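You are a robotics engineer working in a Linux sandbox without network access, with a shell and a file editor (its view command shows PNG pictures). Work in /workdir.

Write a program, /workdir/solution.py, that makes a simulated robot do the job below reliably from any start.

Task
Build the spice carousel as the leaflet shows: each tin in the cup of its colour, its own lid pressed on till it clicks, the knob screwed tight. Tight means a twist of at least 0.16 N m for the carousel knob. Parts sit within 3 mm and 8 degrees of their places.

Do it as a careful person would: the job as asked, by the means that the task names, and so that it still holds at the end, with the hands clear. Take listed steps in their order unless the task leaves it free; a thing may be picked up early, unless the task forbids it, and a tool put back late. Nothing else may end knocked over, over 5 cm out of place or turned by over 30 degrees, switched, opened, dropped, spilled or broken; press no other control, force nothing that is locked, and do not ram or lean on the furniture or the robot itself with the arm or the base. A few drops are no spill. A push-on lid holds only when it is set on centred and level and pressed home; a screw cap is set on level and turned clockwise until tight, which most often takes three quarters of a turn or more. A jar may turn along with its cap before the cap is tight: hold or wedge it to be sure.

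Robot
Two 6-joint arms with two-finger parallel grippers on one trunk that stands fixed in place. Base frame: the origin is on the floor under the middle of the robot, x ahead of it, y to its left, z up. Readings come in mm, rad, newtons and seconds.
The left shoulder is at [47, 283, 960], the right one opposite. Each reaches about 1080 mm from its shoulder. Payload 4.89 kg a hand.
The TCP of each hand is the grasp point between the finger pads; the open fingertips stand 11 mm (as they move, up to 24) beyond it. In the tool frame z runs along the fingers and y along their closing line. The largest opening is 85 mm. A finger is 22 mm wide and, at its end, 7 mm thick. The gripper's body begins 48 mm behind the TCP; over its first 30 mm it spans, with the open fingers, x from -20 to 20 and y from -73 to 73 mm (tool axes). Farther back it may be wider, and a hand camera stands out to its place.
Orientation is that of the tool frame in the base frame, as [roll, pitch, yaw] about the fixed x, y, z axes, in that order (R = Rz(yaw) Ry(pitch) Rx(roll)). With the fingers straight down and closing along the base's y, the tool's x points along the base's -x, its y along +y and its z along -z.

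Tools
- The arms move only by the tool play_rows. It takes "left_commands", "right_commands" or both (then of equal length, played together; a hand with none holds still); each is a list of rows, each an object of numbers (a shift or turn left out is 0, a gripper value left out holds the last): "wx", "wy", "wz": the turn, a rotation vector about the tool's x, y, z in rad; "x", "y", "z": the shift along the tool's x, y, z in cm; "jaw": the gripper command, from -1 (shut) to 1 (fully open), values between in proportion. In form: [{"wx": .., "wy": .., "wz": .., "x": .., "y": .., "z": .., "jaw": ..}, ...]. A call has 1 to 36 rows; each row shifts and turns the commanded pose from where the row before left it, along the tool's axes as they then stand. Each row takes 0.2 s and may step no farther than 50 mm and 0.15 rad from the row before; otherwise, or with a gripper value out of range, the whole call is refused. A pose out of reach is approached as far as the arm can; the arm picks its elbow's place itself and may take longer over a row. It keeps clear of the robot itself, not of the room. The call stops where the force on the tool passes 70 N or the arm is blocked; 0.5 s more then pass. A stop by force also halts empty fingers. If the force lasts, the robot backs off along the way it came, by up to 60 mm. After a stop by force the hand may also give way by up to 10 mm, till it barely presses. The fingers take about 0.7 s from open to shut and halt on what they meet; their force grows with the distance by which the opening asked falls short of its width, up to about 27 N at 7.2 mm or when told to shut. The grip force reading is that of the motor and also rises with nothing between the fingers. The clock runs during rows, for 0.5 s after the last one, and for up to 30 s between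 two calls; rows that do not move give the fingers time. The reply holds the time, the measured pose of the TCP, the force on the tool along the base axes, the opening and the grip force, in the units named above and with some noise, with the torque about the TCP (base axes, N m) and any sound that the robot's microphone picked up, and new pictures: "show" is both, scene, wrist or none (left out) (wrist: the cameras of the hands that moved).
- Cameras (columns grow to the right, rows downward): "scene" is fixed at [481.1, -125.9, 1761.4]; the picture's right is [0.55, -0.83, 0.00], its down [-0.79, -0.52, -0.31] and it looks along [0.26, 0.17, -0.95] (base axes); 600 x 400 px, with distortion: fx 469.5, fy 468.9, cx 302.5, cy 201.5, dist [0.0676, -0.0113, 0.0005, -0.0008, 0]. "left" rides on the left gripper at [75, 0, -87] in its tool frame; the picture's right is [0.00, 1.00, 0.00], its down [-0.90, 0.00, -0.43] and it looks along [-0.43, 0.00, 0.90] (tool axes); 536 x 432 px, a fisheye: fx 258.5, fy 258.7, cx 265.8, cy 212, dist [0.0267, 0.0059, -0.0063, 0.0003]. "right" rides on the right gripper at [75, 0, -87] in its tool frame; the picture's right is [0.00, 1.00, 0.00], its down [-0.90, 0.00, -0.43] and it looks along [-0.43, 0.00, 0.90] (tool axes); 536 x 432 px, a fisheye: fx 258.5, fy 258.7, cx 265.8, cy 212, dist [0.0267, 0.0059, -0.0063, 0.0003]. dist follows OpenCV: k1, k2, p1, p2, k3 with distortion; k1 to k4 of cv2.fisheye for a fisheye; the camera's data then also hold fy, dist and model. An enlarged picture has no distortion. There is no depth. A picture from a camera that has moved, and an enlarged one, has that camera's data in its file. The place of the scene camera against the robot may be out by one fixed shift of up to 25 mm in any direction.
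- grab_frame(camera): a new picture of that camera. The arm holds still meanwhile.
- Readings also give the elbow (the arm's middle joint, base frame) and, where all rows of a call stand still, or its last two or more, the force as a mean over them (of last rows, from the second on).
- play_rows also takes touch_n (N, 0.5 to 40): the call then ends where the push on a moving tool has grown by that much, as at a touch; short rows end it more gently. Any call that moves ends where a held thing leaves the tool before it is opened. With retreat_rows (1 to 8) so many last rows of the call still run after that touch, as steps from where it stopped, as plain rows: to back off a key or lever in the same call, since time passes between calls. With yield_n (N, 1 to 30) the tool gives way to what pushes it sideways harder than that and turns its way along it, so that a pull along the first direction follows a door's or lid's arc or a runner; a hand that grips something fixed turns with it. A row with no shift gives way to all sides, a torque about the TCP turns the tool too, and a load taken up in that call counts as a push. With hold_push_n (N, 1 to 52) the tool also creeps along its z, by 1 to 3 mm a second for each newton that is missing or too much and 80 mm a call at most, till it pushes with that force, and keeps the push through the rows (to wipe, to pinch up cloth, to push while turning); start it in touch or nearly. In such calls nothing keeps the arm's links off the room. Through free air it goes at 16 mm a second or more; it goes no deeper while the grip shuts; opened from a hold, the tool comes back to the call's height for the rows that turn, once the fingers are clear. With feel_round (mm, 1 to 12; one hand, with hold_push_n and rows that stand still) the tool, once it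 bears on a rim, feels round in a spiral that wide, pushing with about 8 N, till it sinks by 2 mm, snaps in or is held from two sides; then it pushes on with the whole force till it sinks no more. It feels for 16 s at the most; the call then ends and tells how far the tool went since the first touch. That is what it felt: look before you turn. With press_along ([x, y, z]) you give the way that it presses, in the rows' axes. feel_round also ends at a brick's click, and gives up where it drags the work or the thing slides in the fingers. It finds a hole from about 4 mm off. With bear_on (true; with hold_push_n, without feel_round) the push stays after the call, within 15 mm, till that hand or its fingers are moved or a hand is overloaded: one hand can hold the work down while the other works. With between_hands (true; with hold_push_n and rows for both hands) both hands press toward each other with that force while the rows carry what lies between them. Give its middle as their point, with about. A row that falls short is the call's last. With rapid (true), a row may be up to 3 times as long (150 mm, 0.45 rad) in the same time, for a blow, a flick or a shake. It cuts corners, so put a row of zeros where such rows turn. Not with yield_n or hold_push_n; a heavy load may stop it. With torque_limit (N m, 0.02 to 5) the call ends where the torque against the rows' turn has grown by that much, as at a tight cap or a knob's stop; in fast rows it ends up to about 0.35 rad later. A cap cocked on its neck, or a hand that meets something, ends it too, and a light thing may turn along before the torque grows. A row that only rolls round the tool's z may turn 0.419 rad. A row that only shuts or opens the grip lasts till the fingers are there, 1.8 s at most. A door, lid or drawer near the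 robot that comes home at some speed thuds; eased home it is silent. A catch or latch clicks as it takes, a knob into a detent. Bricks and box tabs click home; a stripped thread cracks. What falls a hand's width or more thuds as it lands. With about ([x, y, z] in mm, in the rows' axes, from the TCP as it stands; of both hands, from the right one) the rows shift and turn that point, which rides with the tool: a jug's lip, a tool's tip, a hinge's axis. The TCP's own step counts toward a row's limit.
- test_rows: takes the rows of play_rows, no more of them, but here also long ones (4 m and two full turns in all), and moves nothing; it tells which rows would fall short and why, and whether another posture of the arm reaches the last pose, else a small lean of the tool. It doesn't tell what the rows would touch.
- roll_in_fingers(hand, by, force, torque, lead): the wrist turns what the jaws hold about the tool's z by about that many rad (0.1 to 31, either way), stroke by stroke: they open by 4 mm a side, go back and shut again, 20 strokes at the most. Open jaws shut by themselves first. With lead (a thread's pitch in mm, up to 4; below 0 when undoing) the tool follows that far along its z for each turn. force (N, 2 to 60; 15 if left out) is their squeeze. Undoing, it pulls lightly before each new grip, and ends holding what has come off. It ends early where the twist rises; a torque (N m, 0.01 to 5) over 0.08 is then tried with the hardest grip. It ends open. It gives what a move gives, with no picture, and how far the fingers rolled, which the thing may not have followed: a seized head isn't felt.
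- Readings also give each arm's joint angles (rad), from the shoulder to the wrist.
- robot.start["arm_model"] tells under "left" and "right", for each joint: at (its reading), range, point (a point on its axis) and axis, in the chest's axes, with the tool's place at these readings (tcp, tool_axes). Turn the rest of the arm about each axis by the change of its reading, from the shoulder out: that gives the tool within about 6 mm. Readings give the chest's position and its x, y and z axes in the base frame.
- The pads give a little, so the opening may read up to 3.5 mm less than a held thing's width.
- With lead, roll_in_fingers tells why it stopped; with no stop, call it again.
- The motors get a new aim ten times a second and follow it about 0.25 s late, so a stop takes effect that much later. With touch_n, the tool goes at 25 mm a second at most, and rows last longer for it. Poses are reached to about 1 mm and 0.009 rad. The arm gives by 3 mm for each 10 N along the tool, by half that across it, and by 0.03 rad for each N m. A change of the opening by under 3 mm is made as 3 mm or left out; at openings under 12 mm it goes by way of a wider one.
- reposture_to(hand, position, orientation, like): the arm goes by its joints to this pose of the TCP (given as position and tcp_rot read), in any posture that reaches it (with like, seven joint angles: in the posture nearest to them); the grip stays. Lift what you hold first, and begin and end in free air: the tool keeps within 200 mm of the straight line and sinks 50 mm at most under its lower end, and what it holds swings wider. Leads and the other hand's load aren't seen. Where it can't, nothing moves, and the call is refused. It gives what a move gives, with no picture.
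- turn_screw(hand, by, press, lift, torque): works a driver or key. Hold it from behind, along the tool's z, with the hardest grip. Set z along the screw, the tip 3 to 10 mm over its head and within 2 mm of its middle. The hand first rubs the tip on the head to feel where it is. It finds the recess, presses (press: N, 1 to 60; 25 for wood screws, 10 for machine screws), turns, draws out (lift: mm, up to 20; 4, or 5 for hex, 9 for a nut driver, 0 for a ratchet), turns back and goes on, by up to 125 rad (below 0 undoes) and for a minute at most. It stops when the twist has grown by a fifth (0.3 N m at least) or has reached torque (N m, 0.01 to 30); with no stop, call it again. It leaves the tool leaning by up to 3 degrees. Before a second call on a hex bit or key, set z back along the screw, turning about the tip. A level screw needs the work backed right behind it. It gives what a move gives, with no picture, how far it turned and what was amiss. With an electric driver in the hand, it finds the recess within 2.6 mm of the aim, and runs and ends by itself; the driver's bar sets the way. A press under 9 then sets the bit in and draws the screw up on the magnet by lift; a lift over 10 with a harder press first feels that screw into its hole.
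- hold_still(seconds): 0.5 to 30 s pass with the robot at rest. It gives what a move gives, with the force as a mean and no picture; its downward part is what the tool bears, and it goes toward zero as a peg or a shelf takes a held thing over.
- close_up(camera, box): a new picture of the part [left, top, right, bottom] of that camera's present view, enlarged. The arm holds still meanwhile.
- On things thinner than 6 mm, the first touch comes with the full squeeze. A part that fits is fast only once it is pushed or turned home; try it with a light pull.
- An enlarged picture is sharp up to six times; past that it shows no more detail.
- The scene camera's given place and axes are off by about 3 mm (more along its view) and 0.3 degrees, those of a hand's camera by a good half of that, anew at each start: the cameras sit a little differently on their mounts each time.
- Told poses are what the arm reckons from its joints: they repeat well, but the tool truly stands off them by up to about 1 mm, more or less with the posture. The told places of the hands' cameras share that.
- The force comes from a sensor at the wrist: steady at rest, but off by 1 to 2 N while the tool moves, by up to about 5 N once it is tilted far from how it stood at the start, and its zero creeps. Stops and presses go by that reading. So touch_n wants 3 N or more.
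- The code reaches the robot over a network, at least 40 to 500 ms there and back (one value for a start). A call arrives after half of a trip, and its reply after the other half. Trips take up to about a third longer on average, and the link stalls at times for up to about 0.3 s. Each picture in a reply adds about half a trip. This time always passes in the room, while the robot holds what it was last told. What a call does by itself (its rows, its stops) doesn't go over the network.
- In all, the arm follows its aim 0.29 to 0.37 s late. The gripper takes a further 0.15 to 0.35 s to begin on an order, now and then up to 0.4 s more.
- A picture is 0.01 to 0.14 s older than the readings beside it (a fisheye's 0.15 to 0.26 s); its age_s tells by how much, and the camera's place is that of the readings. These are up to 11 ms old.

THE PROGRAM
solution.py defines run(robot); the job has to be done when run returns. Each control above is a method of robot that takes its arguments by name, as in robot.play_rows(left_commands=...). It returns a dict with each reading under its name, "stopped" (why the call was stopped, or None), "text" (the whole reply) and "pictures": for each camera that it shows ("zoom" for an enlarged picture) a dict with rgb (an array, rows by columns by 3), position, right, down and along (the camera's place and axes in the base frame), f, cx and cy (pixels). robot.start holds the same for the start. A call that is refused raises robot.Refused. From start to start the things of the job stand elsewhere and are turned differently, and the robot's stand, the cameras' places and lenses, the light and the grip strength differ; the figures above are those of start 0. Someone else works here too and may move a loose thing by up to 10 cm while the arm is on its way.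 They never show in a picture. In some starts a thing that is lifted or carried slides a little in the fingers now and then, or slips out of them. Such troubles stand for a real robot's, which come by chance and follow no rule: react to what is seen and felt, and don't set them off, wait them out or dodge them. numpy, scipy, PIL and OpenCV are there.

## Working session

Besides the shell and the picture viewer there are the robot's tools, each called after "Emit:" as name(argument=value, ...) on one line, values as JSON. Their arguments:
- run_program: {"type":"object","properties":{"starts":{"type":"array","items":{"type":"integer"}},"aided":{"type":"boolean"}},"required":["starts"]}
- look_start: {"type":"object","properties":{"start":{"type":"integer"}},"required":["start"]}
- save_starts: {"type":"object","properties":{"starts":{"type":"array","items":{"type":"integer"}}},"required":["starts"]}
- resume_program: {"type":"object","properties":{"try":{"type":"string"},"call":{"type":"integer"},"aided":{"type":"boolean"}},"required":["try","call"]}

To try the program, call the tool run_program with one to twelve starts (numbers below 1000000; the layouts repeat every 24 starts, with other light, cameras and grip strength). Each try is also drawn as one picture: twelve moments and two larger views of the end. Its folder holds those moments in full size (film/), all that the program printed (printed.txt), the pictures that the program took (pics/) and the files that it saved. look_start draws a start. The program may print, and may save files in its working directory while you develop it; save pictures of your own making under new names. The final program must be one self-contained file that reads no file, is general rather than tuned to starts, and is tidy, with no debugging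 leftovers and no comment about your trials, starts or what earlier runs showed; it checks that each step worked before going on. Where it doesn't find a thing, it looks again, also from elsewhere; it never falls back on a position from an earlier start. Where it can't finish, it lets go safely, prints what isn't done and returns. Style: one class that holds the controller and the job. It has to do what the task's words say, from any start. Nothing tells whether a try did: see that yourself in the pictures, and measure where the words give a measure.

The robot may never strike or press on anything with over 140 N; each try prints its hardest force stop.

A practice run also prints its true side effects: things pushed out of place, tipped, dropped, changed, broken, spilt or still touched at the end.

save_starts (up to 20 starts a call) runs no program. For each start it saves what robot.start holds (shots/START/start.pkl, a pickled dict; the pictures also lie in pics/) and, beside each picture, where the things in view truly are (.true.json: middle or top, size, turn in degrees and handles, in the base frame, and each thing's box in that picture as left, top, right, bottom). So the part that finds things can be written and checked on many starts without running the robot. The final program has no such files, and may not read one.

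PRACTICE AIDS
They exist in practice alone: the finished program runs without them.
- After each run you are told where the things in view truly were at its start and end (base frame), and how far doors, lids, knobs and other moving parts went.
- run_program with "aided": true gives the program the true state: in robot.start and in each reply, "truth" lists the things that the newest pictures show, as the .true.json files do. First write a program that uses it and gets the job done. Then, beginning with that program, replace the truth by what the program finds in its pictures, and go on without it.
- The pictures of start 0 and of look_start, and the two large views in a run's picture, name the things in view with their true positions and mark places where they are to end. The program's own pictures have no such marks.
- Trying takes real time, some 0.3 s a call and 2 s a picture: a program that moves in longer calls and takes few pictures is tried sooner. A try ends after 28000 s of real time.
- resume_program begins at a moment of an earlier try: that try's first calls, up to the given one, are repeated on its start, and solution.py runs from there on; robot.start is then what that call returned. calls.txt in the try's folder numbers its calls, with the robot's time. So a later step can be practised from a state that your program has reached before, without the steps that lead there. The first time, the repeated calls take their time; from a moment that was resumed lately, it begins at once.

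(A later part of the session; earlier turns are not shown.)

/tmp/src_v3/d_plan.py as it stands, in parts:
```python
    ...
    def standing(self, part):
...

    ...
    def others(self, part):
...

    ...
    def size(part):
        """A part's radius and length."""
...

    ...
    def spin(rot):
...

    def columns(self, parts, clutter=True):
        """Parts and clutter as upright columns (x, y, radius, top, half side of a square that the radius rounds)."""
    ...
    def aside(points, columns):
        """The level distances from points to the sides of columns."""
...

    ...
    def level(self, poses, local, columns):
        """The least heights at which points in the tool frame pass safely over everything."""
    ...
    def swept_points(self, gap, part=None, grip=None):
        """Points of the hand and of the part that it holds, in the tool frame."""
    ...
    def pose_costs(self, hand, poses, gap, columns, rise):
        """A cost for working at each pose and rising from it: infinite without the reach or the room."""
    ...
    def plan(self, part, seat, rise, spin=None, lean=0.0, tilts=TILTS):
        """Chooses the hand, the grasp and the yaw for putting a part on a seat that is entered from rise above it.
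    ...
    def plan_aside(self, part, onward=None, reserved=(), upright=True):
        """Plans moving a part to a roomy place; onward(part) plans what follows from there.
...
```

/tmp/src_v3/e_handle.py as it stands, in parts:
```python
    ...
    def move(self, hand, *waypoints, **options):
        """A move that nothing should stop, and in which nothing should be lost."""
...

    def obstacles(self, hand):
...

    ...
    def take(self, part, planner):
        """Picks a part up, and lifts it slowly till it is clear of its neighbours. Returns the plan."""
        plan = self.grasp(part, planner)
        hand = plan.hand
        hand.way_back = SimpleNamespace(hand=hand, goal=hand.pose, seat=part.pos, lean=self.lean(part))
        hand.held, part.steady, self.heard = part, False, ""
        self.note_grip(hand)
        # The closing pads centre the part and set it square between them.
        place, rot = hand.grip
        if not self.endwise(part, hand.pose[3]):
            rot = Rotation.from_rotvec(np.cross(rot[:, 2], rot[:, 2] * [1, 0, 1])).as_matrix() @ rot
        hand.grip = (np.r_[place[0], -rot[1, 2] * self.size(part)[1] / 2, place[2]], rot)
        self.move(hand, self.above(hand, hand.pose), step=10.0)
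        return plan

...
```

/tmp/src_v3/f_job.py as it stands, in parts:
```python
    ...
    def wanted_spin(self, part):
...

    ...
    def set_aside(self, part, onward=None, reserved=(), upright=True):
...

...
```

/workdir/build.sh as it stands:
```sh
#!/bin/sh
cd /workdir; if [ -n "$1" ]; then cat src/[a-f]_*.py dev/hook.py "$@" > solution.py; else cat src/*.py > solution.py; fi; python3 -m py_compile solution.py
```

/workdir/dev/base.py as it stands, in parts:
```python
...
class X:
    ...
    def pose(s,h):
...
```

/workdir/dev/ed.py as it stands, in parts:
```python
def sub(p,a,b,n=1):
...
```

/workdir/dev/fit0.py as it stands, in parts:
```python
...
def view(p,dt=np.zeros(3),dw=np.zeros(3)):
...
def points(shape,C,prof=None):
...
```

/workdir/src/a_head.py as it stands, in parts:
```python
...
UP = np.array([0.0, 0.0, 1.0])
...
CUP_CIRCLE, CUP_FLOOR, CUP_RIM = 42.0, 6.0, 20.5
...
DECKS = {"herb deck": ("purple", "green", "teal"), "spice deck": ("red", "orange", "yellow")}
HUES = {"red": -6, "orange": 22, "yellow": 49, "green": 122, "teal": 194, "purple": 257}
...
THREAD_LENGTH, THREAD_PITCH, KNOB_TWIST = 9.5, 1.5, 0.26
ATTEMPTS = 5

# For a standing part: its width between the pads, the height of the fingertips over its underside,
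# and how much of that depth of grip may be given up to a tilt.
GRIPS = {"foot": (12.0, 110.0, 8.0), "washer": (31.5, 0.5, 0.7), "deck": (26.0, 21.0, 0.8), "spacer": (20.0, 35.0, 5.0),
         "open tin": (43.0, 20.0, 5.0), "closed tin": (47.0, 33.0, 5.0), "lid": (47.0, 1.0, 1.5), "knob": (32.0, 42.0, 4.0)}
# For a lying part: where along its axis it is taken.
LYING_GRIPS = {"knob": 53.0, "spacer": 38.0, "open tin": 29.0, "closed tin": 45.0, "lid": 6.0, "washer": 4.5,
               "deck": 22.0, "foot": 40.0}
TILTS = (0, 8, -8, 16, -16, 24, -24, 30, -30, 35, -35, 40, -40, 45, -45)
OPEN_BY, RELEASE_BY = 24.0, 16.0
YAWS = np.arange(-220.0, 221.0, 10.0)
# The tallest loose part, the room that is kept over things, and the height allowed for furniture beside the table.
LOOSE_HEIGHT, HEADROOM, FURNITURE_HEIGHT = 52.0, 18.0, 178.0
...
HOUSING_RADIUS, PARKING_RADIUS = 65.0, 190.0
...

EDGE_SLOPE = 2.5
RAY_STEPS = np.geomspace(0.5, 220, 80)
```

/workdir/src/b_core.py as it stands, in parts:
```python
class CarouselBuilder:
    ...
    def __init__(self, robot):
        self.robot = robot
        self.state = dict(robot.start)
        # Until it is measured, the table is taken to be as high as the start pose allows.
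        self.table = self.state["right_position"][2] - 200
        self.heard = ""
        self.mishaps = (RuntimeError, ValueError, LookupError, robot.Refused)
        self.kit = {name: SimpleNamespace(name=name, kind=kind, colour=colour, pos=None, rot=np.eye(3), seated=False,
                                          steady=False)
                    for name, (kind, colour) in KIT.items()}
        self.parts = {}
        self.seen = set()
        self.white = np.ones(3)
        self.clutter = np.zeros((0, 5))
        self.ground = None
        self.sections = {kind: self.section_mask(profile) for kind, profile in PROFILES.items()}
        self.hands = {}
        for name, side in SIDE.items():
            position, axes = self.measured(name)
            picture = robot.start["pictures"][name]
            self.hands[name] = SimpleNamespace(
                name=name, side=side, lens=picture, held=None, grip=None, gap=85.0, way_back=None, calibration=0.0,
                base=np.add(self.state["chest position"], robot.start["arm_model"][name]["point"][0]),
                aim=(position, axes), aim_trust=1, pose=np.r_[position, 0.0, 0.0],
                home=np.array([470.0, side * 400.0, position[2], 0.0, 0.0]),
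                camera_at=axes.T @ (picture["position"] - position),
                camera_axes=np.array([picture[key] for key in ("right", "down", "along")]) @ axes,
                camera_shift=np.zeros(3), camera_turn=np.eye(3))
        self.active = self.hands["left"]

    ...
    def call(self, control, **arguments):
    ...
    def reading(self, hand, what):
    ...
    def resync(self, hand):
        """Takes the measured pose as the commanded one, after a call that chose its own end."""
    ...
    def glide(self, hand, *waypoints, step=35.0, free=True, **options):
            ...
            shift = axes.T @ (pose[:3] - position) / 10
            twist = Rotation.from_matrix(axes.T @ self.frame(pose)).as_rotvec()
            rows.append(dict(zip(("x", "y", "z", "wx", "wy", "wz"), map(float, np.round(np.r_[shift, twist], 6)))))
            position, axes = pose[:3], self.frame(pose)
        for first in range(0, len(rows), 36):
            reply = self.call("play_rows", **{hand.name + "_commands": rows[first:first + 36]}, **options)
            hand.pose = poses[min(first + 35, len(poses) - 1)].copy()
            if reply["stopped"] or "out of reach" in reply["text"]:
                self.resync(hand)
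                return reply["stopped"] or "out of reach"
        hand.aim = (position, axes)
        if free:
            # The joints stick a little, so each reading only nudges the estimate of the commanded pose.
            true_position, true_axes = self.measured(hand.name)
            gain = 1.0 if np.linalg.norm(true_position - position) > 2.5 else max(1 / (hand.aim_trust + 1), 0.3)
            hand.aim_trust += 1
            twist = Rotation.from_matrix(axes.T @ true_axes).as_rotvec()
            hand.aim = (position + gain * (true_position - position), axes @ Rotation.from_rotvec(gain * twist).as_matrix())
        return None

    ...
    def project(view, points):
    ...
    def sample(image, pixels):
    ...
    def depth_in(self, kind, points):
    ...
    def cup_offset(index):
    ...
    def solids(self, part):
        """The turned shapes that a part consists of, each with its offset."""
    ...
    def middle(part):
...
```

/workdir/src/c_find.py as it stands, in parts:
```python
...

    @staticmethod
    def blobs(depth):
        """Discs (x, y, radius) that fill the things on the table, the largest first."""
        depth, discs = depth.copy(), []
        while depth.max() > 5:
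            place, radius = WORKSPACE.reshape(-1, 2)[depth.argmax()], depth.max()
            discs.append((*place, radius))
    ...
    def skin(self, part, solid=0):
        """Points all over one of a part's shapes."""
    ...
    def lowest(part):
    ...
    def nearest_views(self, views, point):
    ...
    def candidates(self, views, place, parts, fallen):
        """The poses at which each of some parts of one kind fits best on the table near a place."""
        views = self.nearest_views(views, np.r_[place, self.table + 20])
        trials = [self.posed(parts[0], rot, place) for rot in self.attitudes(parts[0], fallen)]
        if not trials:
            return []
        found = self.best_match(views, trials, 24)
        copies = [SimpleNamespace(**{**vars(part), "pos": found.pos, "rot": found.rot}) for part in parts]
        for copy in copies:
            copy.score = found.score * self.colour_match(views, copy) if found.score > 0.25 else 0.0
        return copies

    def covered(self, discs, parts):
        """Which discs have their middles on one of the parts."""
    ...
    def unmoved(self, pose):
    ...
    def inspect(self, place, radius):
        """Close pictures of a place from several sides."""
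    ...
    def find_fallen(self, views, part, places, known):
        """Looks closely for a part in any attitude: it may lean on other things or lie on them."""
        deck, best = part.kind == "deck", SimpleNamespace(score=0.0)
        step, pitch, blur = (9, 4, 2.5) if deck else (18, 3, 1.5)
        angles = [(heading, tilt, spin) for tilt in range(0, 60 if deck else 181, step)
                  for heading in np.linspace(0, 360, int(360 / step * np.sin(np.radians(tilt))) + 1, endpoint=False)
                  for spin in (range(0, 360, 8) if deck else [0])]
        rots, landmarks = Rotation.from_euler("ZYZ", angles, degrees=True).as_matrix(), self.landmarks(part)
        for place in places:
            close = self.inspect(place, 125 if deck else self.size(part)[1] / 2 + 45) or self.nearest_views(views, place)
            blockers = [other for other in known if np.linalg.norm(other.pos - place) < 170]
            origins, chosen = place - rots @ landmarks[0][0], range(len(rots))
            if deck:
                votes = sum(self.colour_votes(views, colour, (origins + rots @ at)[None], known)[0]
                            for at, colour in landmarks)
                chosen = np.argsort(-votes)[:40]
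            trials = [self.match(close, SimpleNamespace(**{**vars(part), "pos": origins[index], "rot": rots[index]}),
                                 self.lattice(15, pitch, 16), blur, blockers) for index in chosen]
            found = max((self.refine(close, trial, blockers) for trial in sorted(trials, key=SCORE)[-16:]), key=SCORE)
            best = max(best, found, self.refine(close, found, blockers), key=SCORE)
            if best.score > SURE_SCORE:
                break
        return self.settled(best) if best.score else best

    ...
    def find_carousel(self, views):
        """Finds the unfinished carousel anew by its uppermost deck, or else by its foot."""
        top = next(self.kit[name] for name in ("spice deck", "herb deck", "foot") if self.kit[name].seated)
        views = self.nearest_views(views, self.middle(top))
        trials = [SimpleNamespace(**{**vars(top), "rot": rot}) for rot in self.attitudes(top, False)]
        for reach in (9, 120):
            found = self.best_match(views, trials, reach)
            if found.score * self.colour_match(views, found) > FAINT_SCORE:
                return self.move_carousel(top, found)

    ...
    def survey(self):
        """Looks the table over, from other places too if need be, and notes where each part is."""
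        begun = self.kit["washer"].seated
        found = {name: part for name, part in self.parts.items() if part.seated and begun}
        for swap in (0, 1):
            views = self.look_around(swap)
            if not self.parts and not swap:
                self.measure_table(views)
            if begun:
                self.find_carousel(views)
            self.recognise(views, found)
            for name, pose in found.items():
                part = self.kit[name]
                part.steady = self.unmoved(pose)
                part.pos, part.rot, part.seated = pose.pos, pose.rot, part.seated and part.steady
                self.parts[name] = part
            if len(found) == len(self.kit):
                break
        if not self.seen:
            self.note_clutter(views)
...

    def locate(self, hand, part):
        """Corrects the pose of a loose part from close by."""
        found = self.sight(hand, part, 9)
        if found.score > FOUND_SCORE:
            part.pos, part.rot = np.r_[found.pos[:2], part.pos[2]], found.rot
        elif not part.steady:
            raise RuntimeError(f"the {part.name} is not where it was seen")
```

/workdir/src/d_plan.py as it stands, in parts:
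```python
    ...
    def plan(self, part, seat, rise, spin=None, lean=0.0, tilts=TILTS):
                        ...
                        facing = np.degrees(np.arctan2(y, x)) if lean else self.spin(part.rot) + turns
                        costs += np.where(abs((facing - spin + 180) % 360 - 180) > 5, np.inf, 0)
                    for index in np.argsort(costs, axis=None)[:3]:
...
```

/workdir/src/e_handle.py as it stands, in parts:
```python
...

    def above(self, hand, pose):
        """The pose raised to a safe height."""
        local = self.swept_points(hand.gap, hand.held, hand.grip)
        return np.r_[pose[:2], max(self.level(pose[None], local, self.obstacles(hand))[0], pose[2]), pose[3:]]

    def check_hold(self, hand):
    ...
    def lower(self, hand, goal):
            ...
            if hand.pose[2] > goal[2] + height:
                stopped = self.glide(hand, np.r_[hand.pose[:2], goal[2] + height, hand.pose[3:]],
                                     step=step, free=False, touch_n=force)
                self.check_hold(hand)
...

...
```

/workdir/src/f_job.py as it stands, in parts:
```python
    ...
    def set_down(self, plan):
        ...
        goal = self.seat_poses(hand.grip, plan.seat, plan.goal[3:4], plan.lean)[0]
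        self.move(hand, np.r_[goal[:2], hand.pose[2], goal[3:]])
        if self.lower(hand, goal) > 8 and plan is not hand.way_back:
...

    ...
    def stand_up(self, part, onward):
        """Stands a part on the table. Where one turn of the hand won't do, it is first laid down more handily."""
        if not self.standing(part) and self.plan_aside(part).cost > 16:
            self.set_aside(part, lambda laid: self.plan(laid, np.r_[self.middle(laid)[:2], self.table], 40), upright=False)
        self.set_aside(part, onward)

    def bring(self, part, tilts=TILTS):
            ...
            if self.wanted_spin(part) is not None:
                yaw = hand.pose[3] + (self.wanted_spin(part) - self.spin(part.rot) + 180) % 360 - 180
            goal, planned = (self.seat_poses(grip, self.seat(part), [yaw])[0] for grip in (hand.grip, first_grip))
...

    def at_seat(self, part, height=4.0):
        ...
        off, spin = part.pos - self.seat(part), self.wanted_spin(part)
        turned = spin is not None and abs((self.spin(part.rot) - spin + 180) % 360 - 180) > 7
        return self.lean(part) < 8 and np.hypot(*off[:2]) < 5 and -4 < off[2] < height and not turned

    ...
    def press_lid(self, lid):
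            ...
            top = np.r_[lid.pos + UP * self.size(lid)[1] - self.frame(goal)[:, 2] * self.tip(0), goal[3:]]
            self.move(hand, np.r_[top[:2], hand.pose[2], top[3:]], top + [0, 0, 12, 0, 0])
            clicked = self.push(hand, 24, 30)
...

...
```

View /tmp/m.png

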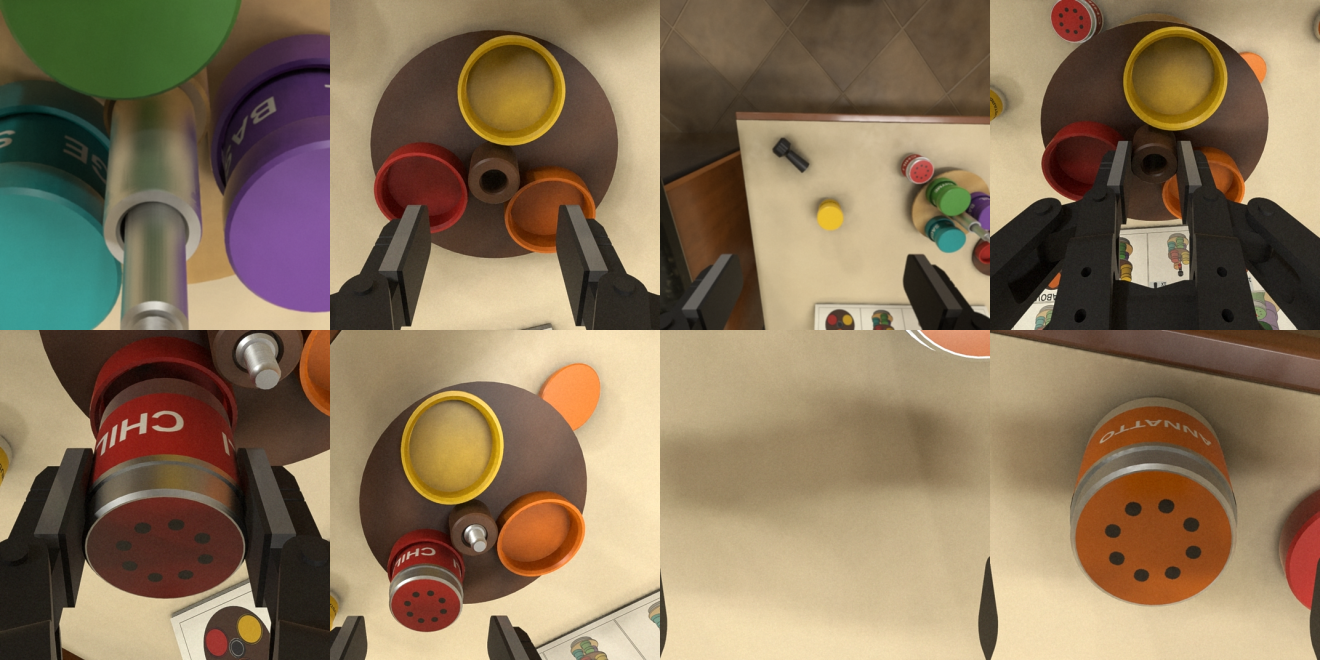

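```bash
cd /workdir; grep -n "steady" src/*.py dev/*.py; python3 - <<'E'
import sys; sys.path.insert(0,'dev')
from ed import *
b='/workdir/src/b_core.py'; c='/workdir/src/c_find.py'; d='/workdir/src/d_plan.py'; e='/workdir/src/e_handle.py'; f='/workdir/src/f_job.py'
sub(b,'steady=False)','doubted=False)')
sub(c,'''                part = self.kit[name]
                part.steady = self.unmoved(pose)
                part.pos, part.rot, part.seated = pose.pos, pose.rot, part.seated and part.steady
                self.parts[name] = part
''','''                part = self.kit[name]
                if not self.unmoved(pose):
                    part.seated = part.doubted = False
                part.pos, part.rot = pose.pos, pose.rot
                self.parts[name] = part
''')
sub(c,'''        """Corrects the pose of a loose part from close by."""
''','''        """Corrects the pose of a loose part from close by. A poor view counts unless a new survey has overruled one."""
''')
sub(c,'''            part.pos, part.rot = np.r_[found.pos[:2], part.pos[2]], found.rot
        elif not part.steady:
''','''            part.pos, part.rot, part.doubted = np.r_[found.pos[:2], part.pos[2]], found.rot, False
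        elif not part.doubted:
            part.doubted = True
''')
sub(e,'hand.held, part.steady, self.heard = part, False, ""','hand.held, part.doubted, self.heard = part, False, ""')
sub(b,'self.mishaps = (RuntimeError, ValueError, LookupError, robot.Refused)','self.mishaps = (RuntimeError, ValueError, LookupError, cv2.error, robot.Refused)')
sub(f,'''        self.resync(hand)
        return "torque" in (reply["stopped"] or "")
''','''        self.resync(hand)
        print(f"Twist on the knob: {abs(self.reading(hand, 'wrist_torque')[2]):.2f} N m.")
        return "torque" in (reply["stopped"] or "")
''')
E
sed -i 's/steady=False/doubted=False/' dev/*.py; awk 'length>120{print FILENAME": "FNR": "$0}' src/*.py
```

```text
src/b_core.py:14:                                          steady=False)
src/c_find.py:374:                part.steady = self.unmoved(pose)
src/c_find.py:375:                part.pos, part.rot, part.seated = pose.pos, pose.rot, part.seated and part.steady
src/c_find.py:388:        elif not part.steady:
src/e_handle.py:110:        hand.held, part.steady, self.heard = part, False, ""
dev/hook.py:90:        p=SimpleNamespace(name=n,kind=kinds[n],colour=KIT[n][1],steady=False,pos=np.array([*t['centre'][:2],740.]),rot=np.eye(3),seated=False)
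src/a_head.py: 48: KIT = {"foot": ("foot", "grey"), "washer": ("washer", "yellow"), "spacer": ("spacer", "grey"), "knob": ("knob", "black"),
src/a_head.py: 62:          "open tin": (43.0, 20.0, 5.0), "closed tin": (47.0, 33.0, 5.0), "lid": (47.0, 1.0, 1.5), "knob": (32.0, 42.0, 4.0)}
src/b_core.py: 48:         return np.stack([-np.cos(tilt) * ahead - np.sin(tilt) * UP, across, np.sin(tilt) * ahead - np.cos(tilt) * UP], -1)
src/b_core.py: 152:             hand.aim = (position + gain * (true_position - position), axes @ Rotation.from_rotvec(gain * twist).as_matrix())
src/b_core.py: 282:                 grazing = (r0 + (r1 - r0) / (z1 - z0) * (eye[2] - z0)) / (np.hypot(*eye[:2]) + 1e-9) if z1 - z0 > 4 else 1
src/b_core.py: 288:                         tangents.append(np.tile((ends[1] - ends[0]) / np.linalg.norm(ends[1] - ends[0]), (len(line), 1)))
src/b_core.py: 297:         return SimpleNamespace(**{**vars(part), "pos": pivot + turn @ (part.pos - pivot) + twist[:3], "rot": turn @ part.rot})
src/c_find.py: 34:         """For each place of the workspace: how far it lies inside the bare table, inside a thing on it, and inside its edge."""
src/c_find.py: 38:         _, labels, stats, _ = cv2.connectedComponentsWithStats(cv2.morphologyEx(np.uint8(bare), cv2.MORPH_OPEN, np.ones((3, 3))))
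src/c_find.py: 60:         return abs((hue[..., None] - list(HUES.values()) + 180) % 360 - 180).argmin(-1) == list(HUES).index(colour), saturation
src/c_find.py: 75:         return max([self.table - self.lowest(part)] + [self.depth_in(kind, (self.skin(one) - two.pos) @ two.rot - offset).max()
src/c_find.py: 113:         copy = SimpleNamespace(**{**vars(part), "pos": np.r_[place - rot[:2, 2] * self.size(part)[1] / 2, 0], "rot": rot})
src/c_find.py: 194:             said = self.sample(np.dstack([cv2.GaussianBlur(vivid, (0, 0), 12), abs(view.bare)]), self.project(view, points))
src/c_find.py: 201:             return [(self.cup_offset(cup) + UP * (CUP_FLOOR + CUP_RIM) / 2, colour) for cup, colour in enumerate(DECKS[part.name])]
src/c_find.py: 222:             seeds = seeds[~self.covered(seeds, known) & (self.aside(seeds[:, None], self.clutter).min(1, initial=np.inf) > 10)]
src/c_find.py: 274:             close = self.inspect(place, 125 if deck else self.size(part)[1] / 2 + 45) or self.nearest_views(views, place)
src/c_find.py: 290:         """Rounds a fitted pose off: plumb if it nearly is, on the table if it nearly is, and a tube the right way up."""
src/d_plan.py: 43:                     rings = [(r, z) for r, z in profile if not ((profile[:, 0] > r - 0.5) & (profile[:, 1] > z + 0.5)).any()]
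src/d_plan.py: 75:         return spare, np.minimum(apart.min((1, 2), initial=np.inf), housings[..., 2].min((1, 2)) - self.table) - HOUSING_RADIUS
src/d_plan.py: 197:                     costs = base_cost + taking[:, None] + self.pose_costs(hand, seats, width + RELEASE_BY, rest, rise + 40)
src/d_plan.py: 250:         """Where the foot should stand for the arms to reach the whole carousel, and the parts that are in the way there."""
src/d_plan.py: 256:         rooms = {part.name: self.aside(points[:, None], self.columns([part], False)).min(1) for part in self.others(foot)}
src/e_handle.py: 9:         route = self.route(hand, hand.pose, goal, self.swept_points(hand.gap, hand.held, hand.grip), self.obstacles(hand))
src/e_handle.py: 97:         self.move(hand, np.r_[pose[:2], hand.pose[2], pose[3:]], np.r_[pose[:2], min(hand.pose[2], pose[2] + 60), pose[3:]])
src/f_job.py: 69:             self.set_aside(part, lambda laid: self.plan(laid, np.r_[self.middle(laid)[:2], self.table], 40), upright=False)
src/f_job.py: 156:         """Screws the gripped knob down. The last turn presses down, so that the foot stays still. Tells if it is tight."""
src/f_job.py: 159:             reply = self.call("roll_in_fingers", hand=hand.name, by=12.0, force=20.0, torque=KNOB_TWIST, lead=THREAD_PITCH)
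```

```bash
cd /workdir; python3 - <<'E'
import sys; sys.path.insert(0,'dev')
from ed import *
a='/workdir/src/a_head.py'; b='/workdir/src/b_core.py'; c='/workdir/src/c_find.py'; d='/workdir/src/d_plan.py'; e='/workdir/src/e_handle.py'; f='/workdir/src/f_job.py'
sub(a,'''KIT = {"foot": ("foot", "grey"), "washer": ("washer", "yellow"), "spacer": ("spacer", "grey"), "knob": ("knob", "black"),
       **{name: ("deck", None) for name in DECKS},''','''KIT = {"foot": ("foot", "grey"), "washer": ("washer", "yellow"), "spacer": ("spacer", "grey"),
       "knob": ("knob", "black"), **{name: ("deck", None) for name in DECKS},''')
sub(a,'''GRIPS = {"foot": (12.0, 110.0, 8.0), "washer": (31.5, 0.5, 0.7), "deck": (26.0, 21.0, 0.8), "spacer": (20.0, 35.0, 5.0),
         "open tin": (43.0, 20.0, 5.0), "closed tin": (47.0, 33.0, 5.0), "lid": (47.0, 1.0, 1.5), "knob": (32.0, 42.0, 4.0)}''',
'''GRIPS = {"foot": (12.0, 110.0, 8.0), "washer": (31.5, 0.5, 0.7), "deck": (26.0, 21.0, 0.8),
         "spacer": (20.0, 35.0, 5.0), "open tin": (43.0, 20.0, 5.0), "closed tin": (47.0, 33.0, 5.0),
         "lid": (47.0, 1.0, 1.5), "knob": (32.0, 42.0, 4.0)}''')
sub(a,'''ATTEMPTS = 5
''','''# How often a step is tried before the job is given up.
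ATTEMPTS = 5
''')
sub(a,'''TILTS = (0, 8, -8, 16, -16, 24, -24, 30, -30, 35, -35, 40, -40, 45, -45)
OPEN_BY, RELEASE_BY = 24.0, 16.0
YAWS = np.arange(-220.0, 221.0, 10.0)
''','''# How much wider than a part the jaws open to take it and to leave it.
OPEN_BY, RELEASE_BY = 24.0, 16.0
# The tilts and yaws of the hand that the planner chooses from.
TILTS = (0, 8, -8, 16, -16, 24, -24, 30, -30, 35, -35, 40, -40, 45, -45)
YAWS = np.arange(-220.0, 221.0, 10.0)
''')
sub(a,'''
EDGE_SLOPE = 2.5
''','''
# The least slope of brightness that counts as an edge, and the steps at which a line of sight is tested.
EDGE_SLOPE = 2.5
''')
sub(b,'''        return np.stack([-np.cos(tilt) * ahead - np.sin(tilt) * UP, across, np.sin(tilt) * ahead - np.cos(tilt) * UP], -1)
''','''        sine, cosine = np.sin(tilt), np.cos(tilt)
        return np.stack([-cosine * ahead - sine * UP, across, sine * ahead - cosine * UP], -1)
''')
sub(b,'''            hand.aim = (position + gain * (true_position - position), axes @ Rotation.from_rotvec(gain * twist).as_matrix())
''','''            hand.aim = (position + gain * (true_position - position),
                        axes @ Rotation.from_rotvec(gain * twist).as_matrix())
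''')
sub(b,'''                grazing = (r0 + (r1 - r0) / (z1 - z0) * (eye[2] - z0)) / (np.hypot(*eye[:2]) + 1e-9) if z1 - z0 > 4 else 1
                if abs(grazing) < 0.95:
''','''                if z1 - z0 <= 4:
                    continue
                grazing = (r0 + (r1 - r0) / (z1 - z0) * (eye[2] - z0)) / (np.hypot(*eye[:2]) + 1e-9)
                if abs(grazing) < 0.95:
''')
sub(b,'''                        tangents.append(np.tile((ends[1] - ends[0]) / np.linalg.norm(ends[1] - ends[0]), (len(line), 1)))
''','''                        tangents.append(np.tile((ends[1] - ends[0]) / np.hypot(r1 - r0, z1 - z0), (len(line), 1)))
''')
sub(b,'''    @staticmethod
    def moved(part, twist, pivot):''','''    @staticmethod
    def copied(part, pos, rot):
        """A copy of the part at another pose."""
        return SimpleNamespace(**{**vars(part), "pos": pos, "rot": rot})

    def moved(self, part, twist, pivot):''')
sub(b,'''        return SimpleNamespace(**{**vars(part), "pos": pivot + turn @ (part.pos - pivot) + twist[:3], "rot": turn @ part.rot})
''','''        return self.copied(part, pivot + turn @ (part.pos - pivot) + twist[:3], turn @ part.rot)
''')
sub(c,'''        """For each place of the workspace: how far it lies inside the bare table, inside a thing on it, and inside its edge."""''',
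'''        """For each place of the workspace: how far it lies inside the bare table, a thing on it, and its edge."""''')
sub(c,'''        _, labels, stats, _ = cv2.connectedComponentsWithStats(cv2.morphologyEx(np.uint8(bare), cv2.MORPH_OPEN, np.ones((3, 3))))
''','''        bare = cv2.morphologyEx(np.uint8(bare), cv2.MORPH_OPEN, np.ones((3, 3)))
        _, labels, stats, _ = cv2.connectedComponentsWithStats(bare)
''')
sub(c,'''        return abs((hue[..., None] - list(HUES.values()) + 180) % 360 - 180).argmin(-1) == list(HUES).index(colour), saturation
''','''        nearest = abs(self.wrapped(hue[..., None] - list(HUES.values()))).argmin(-1)
        return nearest == list(HUES).index(colour), saturation
''')
sub(b,'''    @staticmethod
    def frame(pose):''','''    @staticmethod
    def wrapped(degrees):
        return (degrees + 180) % 360 - 180

    @staticmethod
    def frame(pose):''')
sub(d,'abs((facing - spin + 180) % 360 - 180)','abs(self.wrapped(facing - spin))')
sub(f,'(self.wanted_spin(part) - self.spin(part.rot) + 180) % 360 - 180','self.wrapped(self.wanted_spin(part) - self.spin(part.rot))')
sub(f,'abs((self.spin(part.rot) - spin + 180) % 360 - 180)','abs(self.wrapped(self.spin(part.rot) - spin))')
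sub(c,'''        return max([self.table - self.lowest(part)] + [self.depth_in(kind, (self.skin(one) - two.pos) @ two.rot - offset).max()
                                                       for one, two in pairs for kind, offset in self.solids(two)])
''','''        depths = [self.depth_in(kind, (self.skin(one) - two.pos) @ two.rot - offset).max()
                  for one, two in pairs for kind, offset in self.solids(two)]
        return max([self.table - self.lowest(part), *depths])
''')
sub(c,'''SimpleNamespace(**{**vars(part), "pos": np.r_[place - rot[:2, 2] * self.size(part)[1] / 2, 0], "rot": rot})''','''self.copied(part, np.r_[place - rot[:2, 2] * self.size(part)[1] / 2, 0], rot)''')
sub(c,'''SimpleNamespace(**{**vars(part), "pos": found.pos, "rot": found.rot})''','''self.copied(part, found.pos, found.rot)''')
sub(c,'''SimpleNamespace(**{**vars(top), "rot": rot})''','''self.copied(top, top.pos, rot)''')
sub(c,'''SimpleNamespace(**{**vars(part), "pos": origins[index], "rot": rots[index]})''','''self.copied(part, origins[index], rots[index])''')
sub(c,'''            said = self.sample(np.dstack([cv2.GaussianBlur(vivid, (0, 0), 12), abs(view.bare)]), self.project(view, points))
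''','''            layers = np.dstack([cv2.GaussianBlur(vivid, (0, 0), 12), abs(view.bare)])
            said = self.sample(layers, self.project(view, points))
''')
sub(c,'''            return [(self.cup_offset(cup) + UP * (CUP_FLOOR + CUP_RIM) / 2, colour) for cup, colour in enumerate(DECKS[part.name])]
''','''            return [(self.cup_offset(cup) + UP * (CUP_FLOOR + CUP_RIM) / 2, colour)
                    for cup, colour in enumerate(DECKS[part.name])]
''')
sub(c,'''            seeds = seeds[~self.covered(seeds, known) & (self.aside(seeds[:, None], self.clutter).min(1, initial=np.inf) > 10)]
''','''            new = self.aside(seeds[:, None], self.clutter).min(1, initial=np.inf) > 10
            seeds = seeds[new & ~self.covered(seeds, known)]
''')
sub(c,'''            close = self.inspect(place, 125 if deck else self.size(part)[1] / 2 + 45) or self.nearest_views(views, place)
''','''            close = self.inspect(place, 125 if deck else self.size(part)[1] / 2 + 45)
            close = close or self.nearest_views(views, place)
''')
sub(c,'''"""Rounds a fitted pose off: plumb if it nearly is, on the table if it nearly is, and a tube the right way up."""''','''"""Rounds a fitted pose off: plumb and on the table where it nearly is, and a tube the right way up."""''')
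sub(d,'''                    rings = [(r, z) for r, z in profile if not ((profile[:, 0] > r - 0.5) & (profile[:, 1] > z + 0.5)).any()]
''','''                    rings = [corner for corner in profile if not (profile > corner + [-0.5, 0.5]).all(1).any()]
''')
sub(d,'''        return spare, np.minimum(apart.min((1, 2), initial=np.inf), housings[..., 2].min((1, 2)) - self.table) - HOUSING_RADIUS
''','''        height = housings[..., 2].min((1, 2)) - self.table
        return spare, np.minimum(apart.min((1, 2), initial=np.inf), height) - HOUSING_RADIUS
''')
sub(d,'''                    costs = base_cost + taking[:, None] + self.pose_costs(hand, seats, width + RELEASE_BY, rest, rise + 40)
''','''                    seating = self.pose_costs(hand, seats, width + RELEASE_BY, rest, rise + 40)
                    costs = base_cost + taking[:, None] + seating
''')
sub(d,'''"""Where the foot should stand for the arms to reach the whole carousel, and the parts that are in the way there."""''','''"""Where the foot should stand for the arms to reach the whole carousel, and the parts in the way there."""''')
sub(d,'''        rooms = {part.name: self.aside(points[:, None], self.columns([part], False)).min(1) for part in self.others(foot)}
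''','''        rooms = {part.name: self.aside(points[:, None], self.columns([part], False)).min(1)
                 for part in self.others(foot)}
''')
sub(e,'''        route = self.route(hand, hand.pose, goal, self.swept_points(hand.gap, hand.held, hand.grip), self.obstacles(hand))
''','''        local = self.swept_points(hand.gap, hand.held, hand.grip)
        route = self.route(hand, hand.pose, goal, local, self.obstacles(hand))
''')
sub(e,'''        self.move(hand, np.r_[pose[:2], hand.pose[2], pose[3:]], np.r_[pose[:2], min(hand.pose[2], pose[2] + 60), pose[3:]])
''','''        self.move(hand, self.at_height(pose, hand.pose[2]), self.at_height(pose, min(hand.pose[2], pose[2] + 60)))
''')
sub(e,'''    def above(self, hand, pose):''','''    @staticmethod
    def at_height(pose, height):
        return np.r_[pose[:2], height, pose[3:]]

    def above(self, hand, pose):''')
sub(e,'''np.r_[pose[:2], max(self.level(pose[None], local, self.obstacles(hand))[0], pose[2]), pose[3:]]''','''self.at_height(pose, max(self.level(pose[None], local, self.obstacles(hand))[0], pose[2]))''')
sub(e,'''np.r_[hand.pose[:2], goal[2] + height, hand.pose[3:]],
                                     step=step, free=False, touch_n=force)''','''self.at_height(hand.pose, goal[2] + height),
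                                     step=step, free=False, touch_n=force)''')
sub(f,'np.r_[goal[:2], hand.pose[2], goal[3:]]','self.at_height(goal, hand.pose[2])',2)
sub(f,'np.r_[top[:2], hand.pose[2], top[3:]]','self.at_height(top, hand.pose[2])')
sub(f,'''        if not self.standing(part) and self.plan_aside(part).cost > 16:
            self.set_aside(part, lambda laid: self.plan(laid, np.r_[self.middle(laid)[:2], self.table], 40), upright=False)
''','''        def standing_up(laid):
            return self.plan(laid, np.r_[self.middle(laid)[:2], self.table], 40)
        if not self.standing(part) and self.plan_aside(part).cost > 16:
            self.set_aside(part, standing_up, upright=False)
''')
sub(f,'''"""Screws the gripped knob down. The last turn presses down, so that the foot stays still. Tells if it is tight."""''','''"""Screws the gripped knob down, at last with a push that keeps the foot still. Tells if it is tight."""''')
sub(f,'''            reply = self.call("roll_in_fingers", hand=hand.name, by=12.0, force=20.0, torque=KNOB_TWIST, lead=THREAD_PITCH)
''','''            reply = self.call("roll_in_fingers", hand=hand.name, by=12.0, force=20.0,
                              torque=KNOB_TWIST, lead=THREAD_PITCH)
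''')
E
awk 'length>120{print FILENAME": "FNR": "$0}' src/*.py; grep -n "vars(" src/*.py; ./build.sh dev/r1.py; cat dev/t3.py | head -30
```

```text
src/b_core.py:304:        return SimpleNamespace(**{**vars(part), "pos": pos, "rot": rot})
from off import *
from multiprocessing import Pool
def one(n):
    cv2.setNumThreads(1)
    b,V,T=load(n); V=V[:8]; b.table=740.; t=time.time()
    for v in V: v.bare=b.bare_map(v); v.patches={}
    b.white=np.exp(np.insert(np.median([v.tint for v in V],0),1,0))
    F={}; b.recognise(V,F)
    for k,f in F.items(): p=b.kit[k]; p.pos,p.rot=f.pos,f.rot; b.parts[k]=p
    b.note_clutter(V); site,way=b.building_site()
    im=np.dstack([np.clip(b.ground,0,120)]*3).astype(np.uint8)
    for c,col in [(c,(0,0,255)) for c in b.clutter[:-1]]+[(c,(0,255,0)) for c in b.columns(b.parts.values(),False)]+[((*site[:2],69),(255,255,0))]: cv2.circle(im,(int((c[0]-480)/3),int((c[1]+520)/3)),int(c[2]/3),col,1)
    y=int((b.clutter[-1][1]+400+520)/3); im[max(y,0)]=255
    out=f'{n} n={len(F)} min={min((round(f.score,2),k) for k,f in F.items())} clutter={len(b.clutter)} site={site[:2]} way={[p.name for p in way]} '
    for p in way: del b.parts[p.name]
    p=b.plan(b.parts['foot'],site,40); out+=f'foot:{p.cost:.0f} '; b.parts['foot'].pos=site
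    for step,name in [(s,p.name) for s,p in b.steps_left()[1:]]:
        if name not in b.parts: continue
        part=b.parts[name]; seat=b.seat(part) if name!='knob' else None
        p=b.plan(part,seat,b.rise(part),b.wanted_spin(part)) if seat is not None else b.plan_aside(part,lambda q:b.plan(q,b.seat(part),15,tilts=(0,)))
        out+=f'{p.cost:.0f} '
        if p.hand and seat is not None: part.rot=b.turn(UP,b.spin(part.rot)+p.goal[3]-p.grasp[3]); b.active=p.hand
        if seat is not None: part.pos=seat
    return out+f'{time.time()-t:.0f}s',im
if __name__=='__main__':
    R=Pool(2).map(one,range(24,28))
    for r in R: print(r[0])
    mont([r[1] for r in R],'/workdir/pics/m1.png',6)
```

```bash
cd /workdir; head -12 dev/off.py; cd dev; OMP_NUM_THREADS=1 timeout 280 python3 t3.py; for i in 0 1; do OMP_NUM_THREADS=1 timeout 200 python3 t8.py $i 025_start102/fallen118 025_start102/fallen176 023_start78/fallen167 024_start97/fallen523 > /tmp/t8_$i.txt 2>&1 & done; wait; cat /tmp/t8_?.txt; cd ..; ./build.sh; python3 - <<'E'
import ast,builtins,re
src=open('/workdir/solution.py').read(); t=ast.parse(src)
meth={n.name for n in ast.walk(t) if isinstance(n,ast.FunctionDef)}
attrs={n.attr for n in ast.walk(t) if isinstance(n,ast.Attribute) and isinstance(n.value,ast.Name) and n.value.id=='self' and isinstance(n.ctx,ast.Store)}
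used={n.attr for n in ast.walk(t) if isinstance(n,ast.Attribute) and isinstance(n.value,ast.Name) and n.value.id=='self'}
print('unknown self.',used-meth-attrs)
import symtable
top=symtable.symtable(src,'s','exec'); g={s.get_name() for s in top.get_symbols() if s.is_assigned() or s.is_imported()}
def walk(tb):
    for s in tb.get_symbols():
        if s.is_global() and s.get_name() not in g and not hasattr(builtins,s.get_name()): print('undefined',tb.get_name(),s.get_name())
        if tb.get_type()=='function' and s.is_local() and not s.is_referenced() and not s.is_parameter() and s.get_name()!='_' and not any(c.lookup(s.get_name()) for c in tb.get_children() if s.get_name() in c.get_identifiers()): print('unused',tb.get_name(),s.get_name())
    for c in tb.get_children(): walk(c)
walk(top)
E
```

```text
import sys,pickle,time,numpy as np,cv2
sys.path[:0]=['/workdir','/workdir/dev']
import glob
src=''.join(open(f).read() for f in sorted(glob.glob('/workdir/src/[a-f]_*.py')))+open('/workdir/dev/hook.py').read()
exec(compile(src,'sol','exec'),globals())
from mont import mont
class R:
    Refused=Exception
    def __init__(s,n): s.start=pickle.load(open(f'/workdir/shots/{n%24}/start.pkl','rb'))
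def load(n):
    d=pickle.load(open(glob.glob(f'/workdir/runs/*_start{n}/survey.pkl')[-1],'rb')); b=CarouselBuilder(R(n)); return b,d['views'],d['truth']
24 n=15 min=(np.float64(0.8), 'foot') clutter=88 site=[774.  32.] way=[] foot:0 10 6 3 1 0 0 3 2 0 0 1 1 0 7 18s
25 n=15 min=(np.float64(0.86), 'foot') clutter=82 site=[792.  14.] way=[] foot:1 10 6 1 1 2 2 3 5 1 0 1 1 0 10 18s
26 n=15 min=(np.float64(0.83), 'knob') clutter=74 site=[792. 110.] way=[] foot:0 6 8 2 0 8 2 3 1 1 0 1 1 3 inf 17s
27 n=15 min=(np.float64(0.85), 'foot') clutter=73 site=[786. 128.] way=[] foot:1 13 7 1 1 10 1 3 1 1 0 1 1 1 17 17s
5_start102/fallen118.pkl knob tilt 83 | old 0.59 err=1 lean=83 head=58 | new 0.83 err=1 lean=83 head=58 cpu 21
23_start78/fallen167.pkl herb deck tilt 23 | old 1.01 err=0 lean=23 head=20 | new 1.02 err=1 lean=23 head=20 cpu 5
5_start102/fallen176.pkl green tin tilt 90 | old 0.66 err=1 lean=91 head=141 | new 0.87 err=1 lean=91 head=141 cpu 8
24_start97/fallen523.pkl spacer tilt 90 | old 0.76 err=2 lean=89 head=179 | new 0.96 err=2 lean=90 head=-179 cpu 4
unknown self. set()
unused contour angle
unused votes points
unused skin ring
unused colour_match shares
unused colour_match colour
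unused best_match found
unused recognise kind
unused find_fallen pitch
unused find_fallen blur
unused swept_points ring
```

```bash
cd /workdir; cat dev/t9.py; ls runs/024_start96/*.pkl runs/022_start5*/ck_knob.pkl runs/02*_start*/ck_knob.pkl | sort -u | grep knob
```

```text
from off import *
import os,glob; os.chdir('/tmp')
from multiprocessing import Pool
class L:
    Refused=Exception; n=0
    def log(s,*a): pass
def one(i):
    rng=np.random.default_rng(i); runs=sorted(glob.glob('/workdir/runs/02[12]_*'))
    while True:
        name=rng.choice(['purple tin','green tin','teal tin','green lid','spacer','red tin','yellow tin','red lid','orange tin','washer'])
        f=f"{rng.choice(runs)}/ck_{name.replace(' ','_')}.pkl"
        if os.path.exists(f): break
    b=Dev.load(L(),f); p=b.kit[name]; t=time.process_time()
    lean=rng.choice([LYING_TILTS.get(p.kind,90),180],p=[.65,.35]) if p.kind not in('spacer','washer') else 90
    for _ in range(200):
        q=b.posed(p,b.turn(UP,rng.uniform(0,360))@b.turn([0,1,0],lean),p.pos[:2]+rng.normal(0,35,2))
        if b.overlap(q,b.others(p))<0.1: break
    p.pos,p.rot=q.pos,q.rot; out=f'{i} {f[-32:]} lean {lean} at {b.middle(p).round()[:2]} h={b.heading(p):.0f}: '
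    def planner(posed=p): return b.plan(posed,b.seat(p),b.rise(p))
    def do(plan):
        grip=b.grip_at(plan.grasp,p); ax=b.frame(plan.goal); p.pos,p.rot=plan.goal[:3]+ax@grip[0],ax@grip[1]
        if plan.lean<1: p.rot=np.eye(3); p.pos[2]=b.table
        return f'[{plan.hand.name[0]} {plan.grasp[3:].round()}->{plan.goal[3:].round()} c={plan.cost:.0f} lean={b.lean(p):.0f} low={b.lowest(p)-b.table:.1f}] '
    if b.plan_aside(p).cost>16:
        plan=b.plan_aside(p,lambda laid:b.plan(laid,np.r_[b.middle(laid)[:2],b.table],40),upright=False)
        if plan.hand is None: return out+'FAIL lay'
        out+=do(plan)
    plan=b.plan_aside(p,planner)
    if plan.hand is None: return out+'FAIL up'
    return out+do(plan)+f'{time.process_time()-t:.0f}s'
if __name__=='__main__':
    for r in Pool(2).imap(one,map(int,sys.argv[1:]) if sys.argv[1:] else range(60)): print(r,flush=True)
runs/021_start49/ck_knob.pkl
runs/021_start50/ck_knob.pkl
runs/021_start56/ck_knob.pkl
runs/022_start51/ck_knob.pkl
runs/022_start52/ck_knob.pkl
runs/022_start53/ck_knob.pkl
runs/022_start55/ck_knob.pkl
runs/022_start58/ck_knob.pkl
runs/022_start59/ck_knob.pkl
runs/024_start100/ck_knob.pkl
runs/024_start96/ck_knob.pkl
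runs/024_start98/ck_knob.pkl
```

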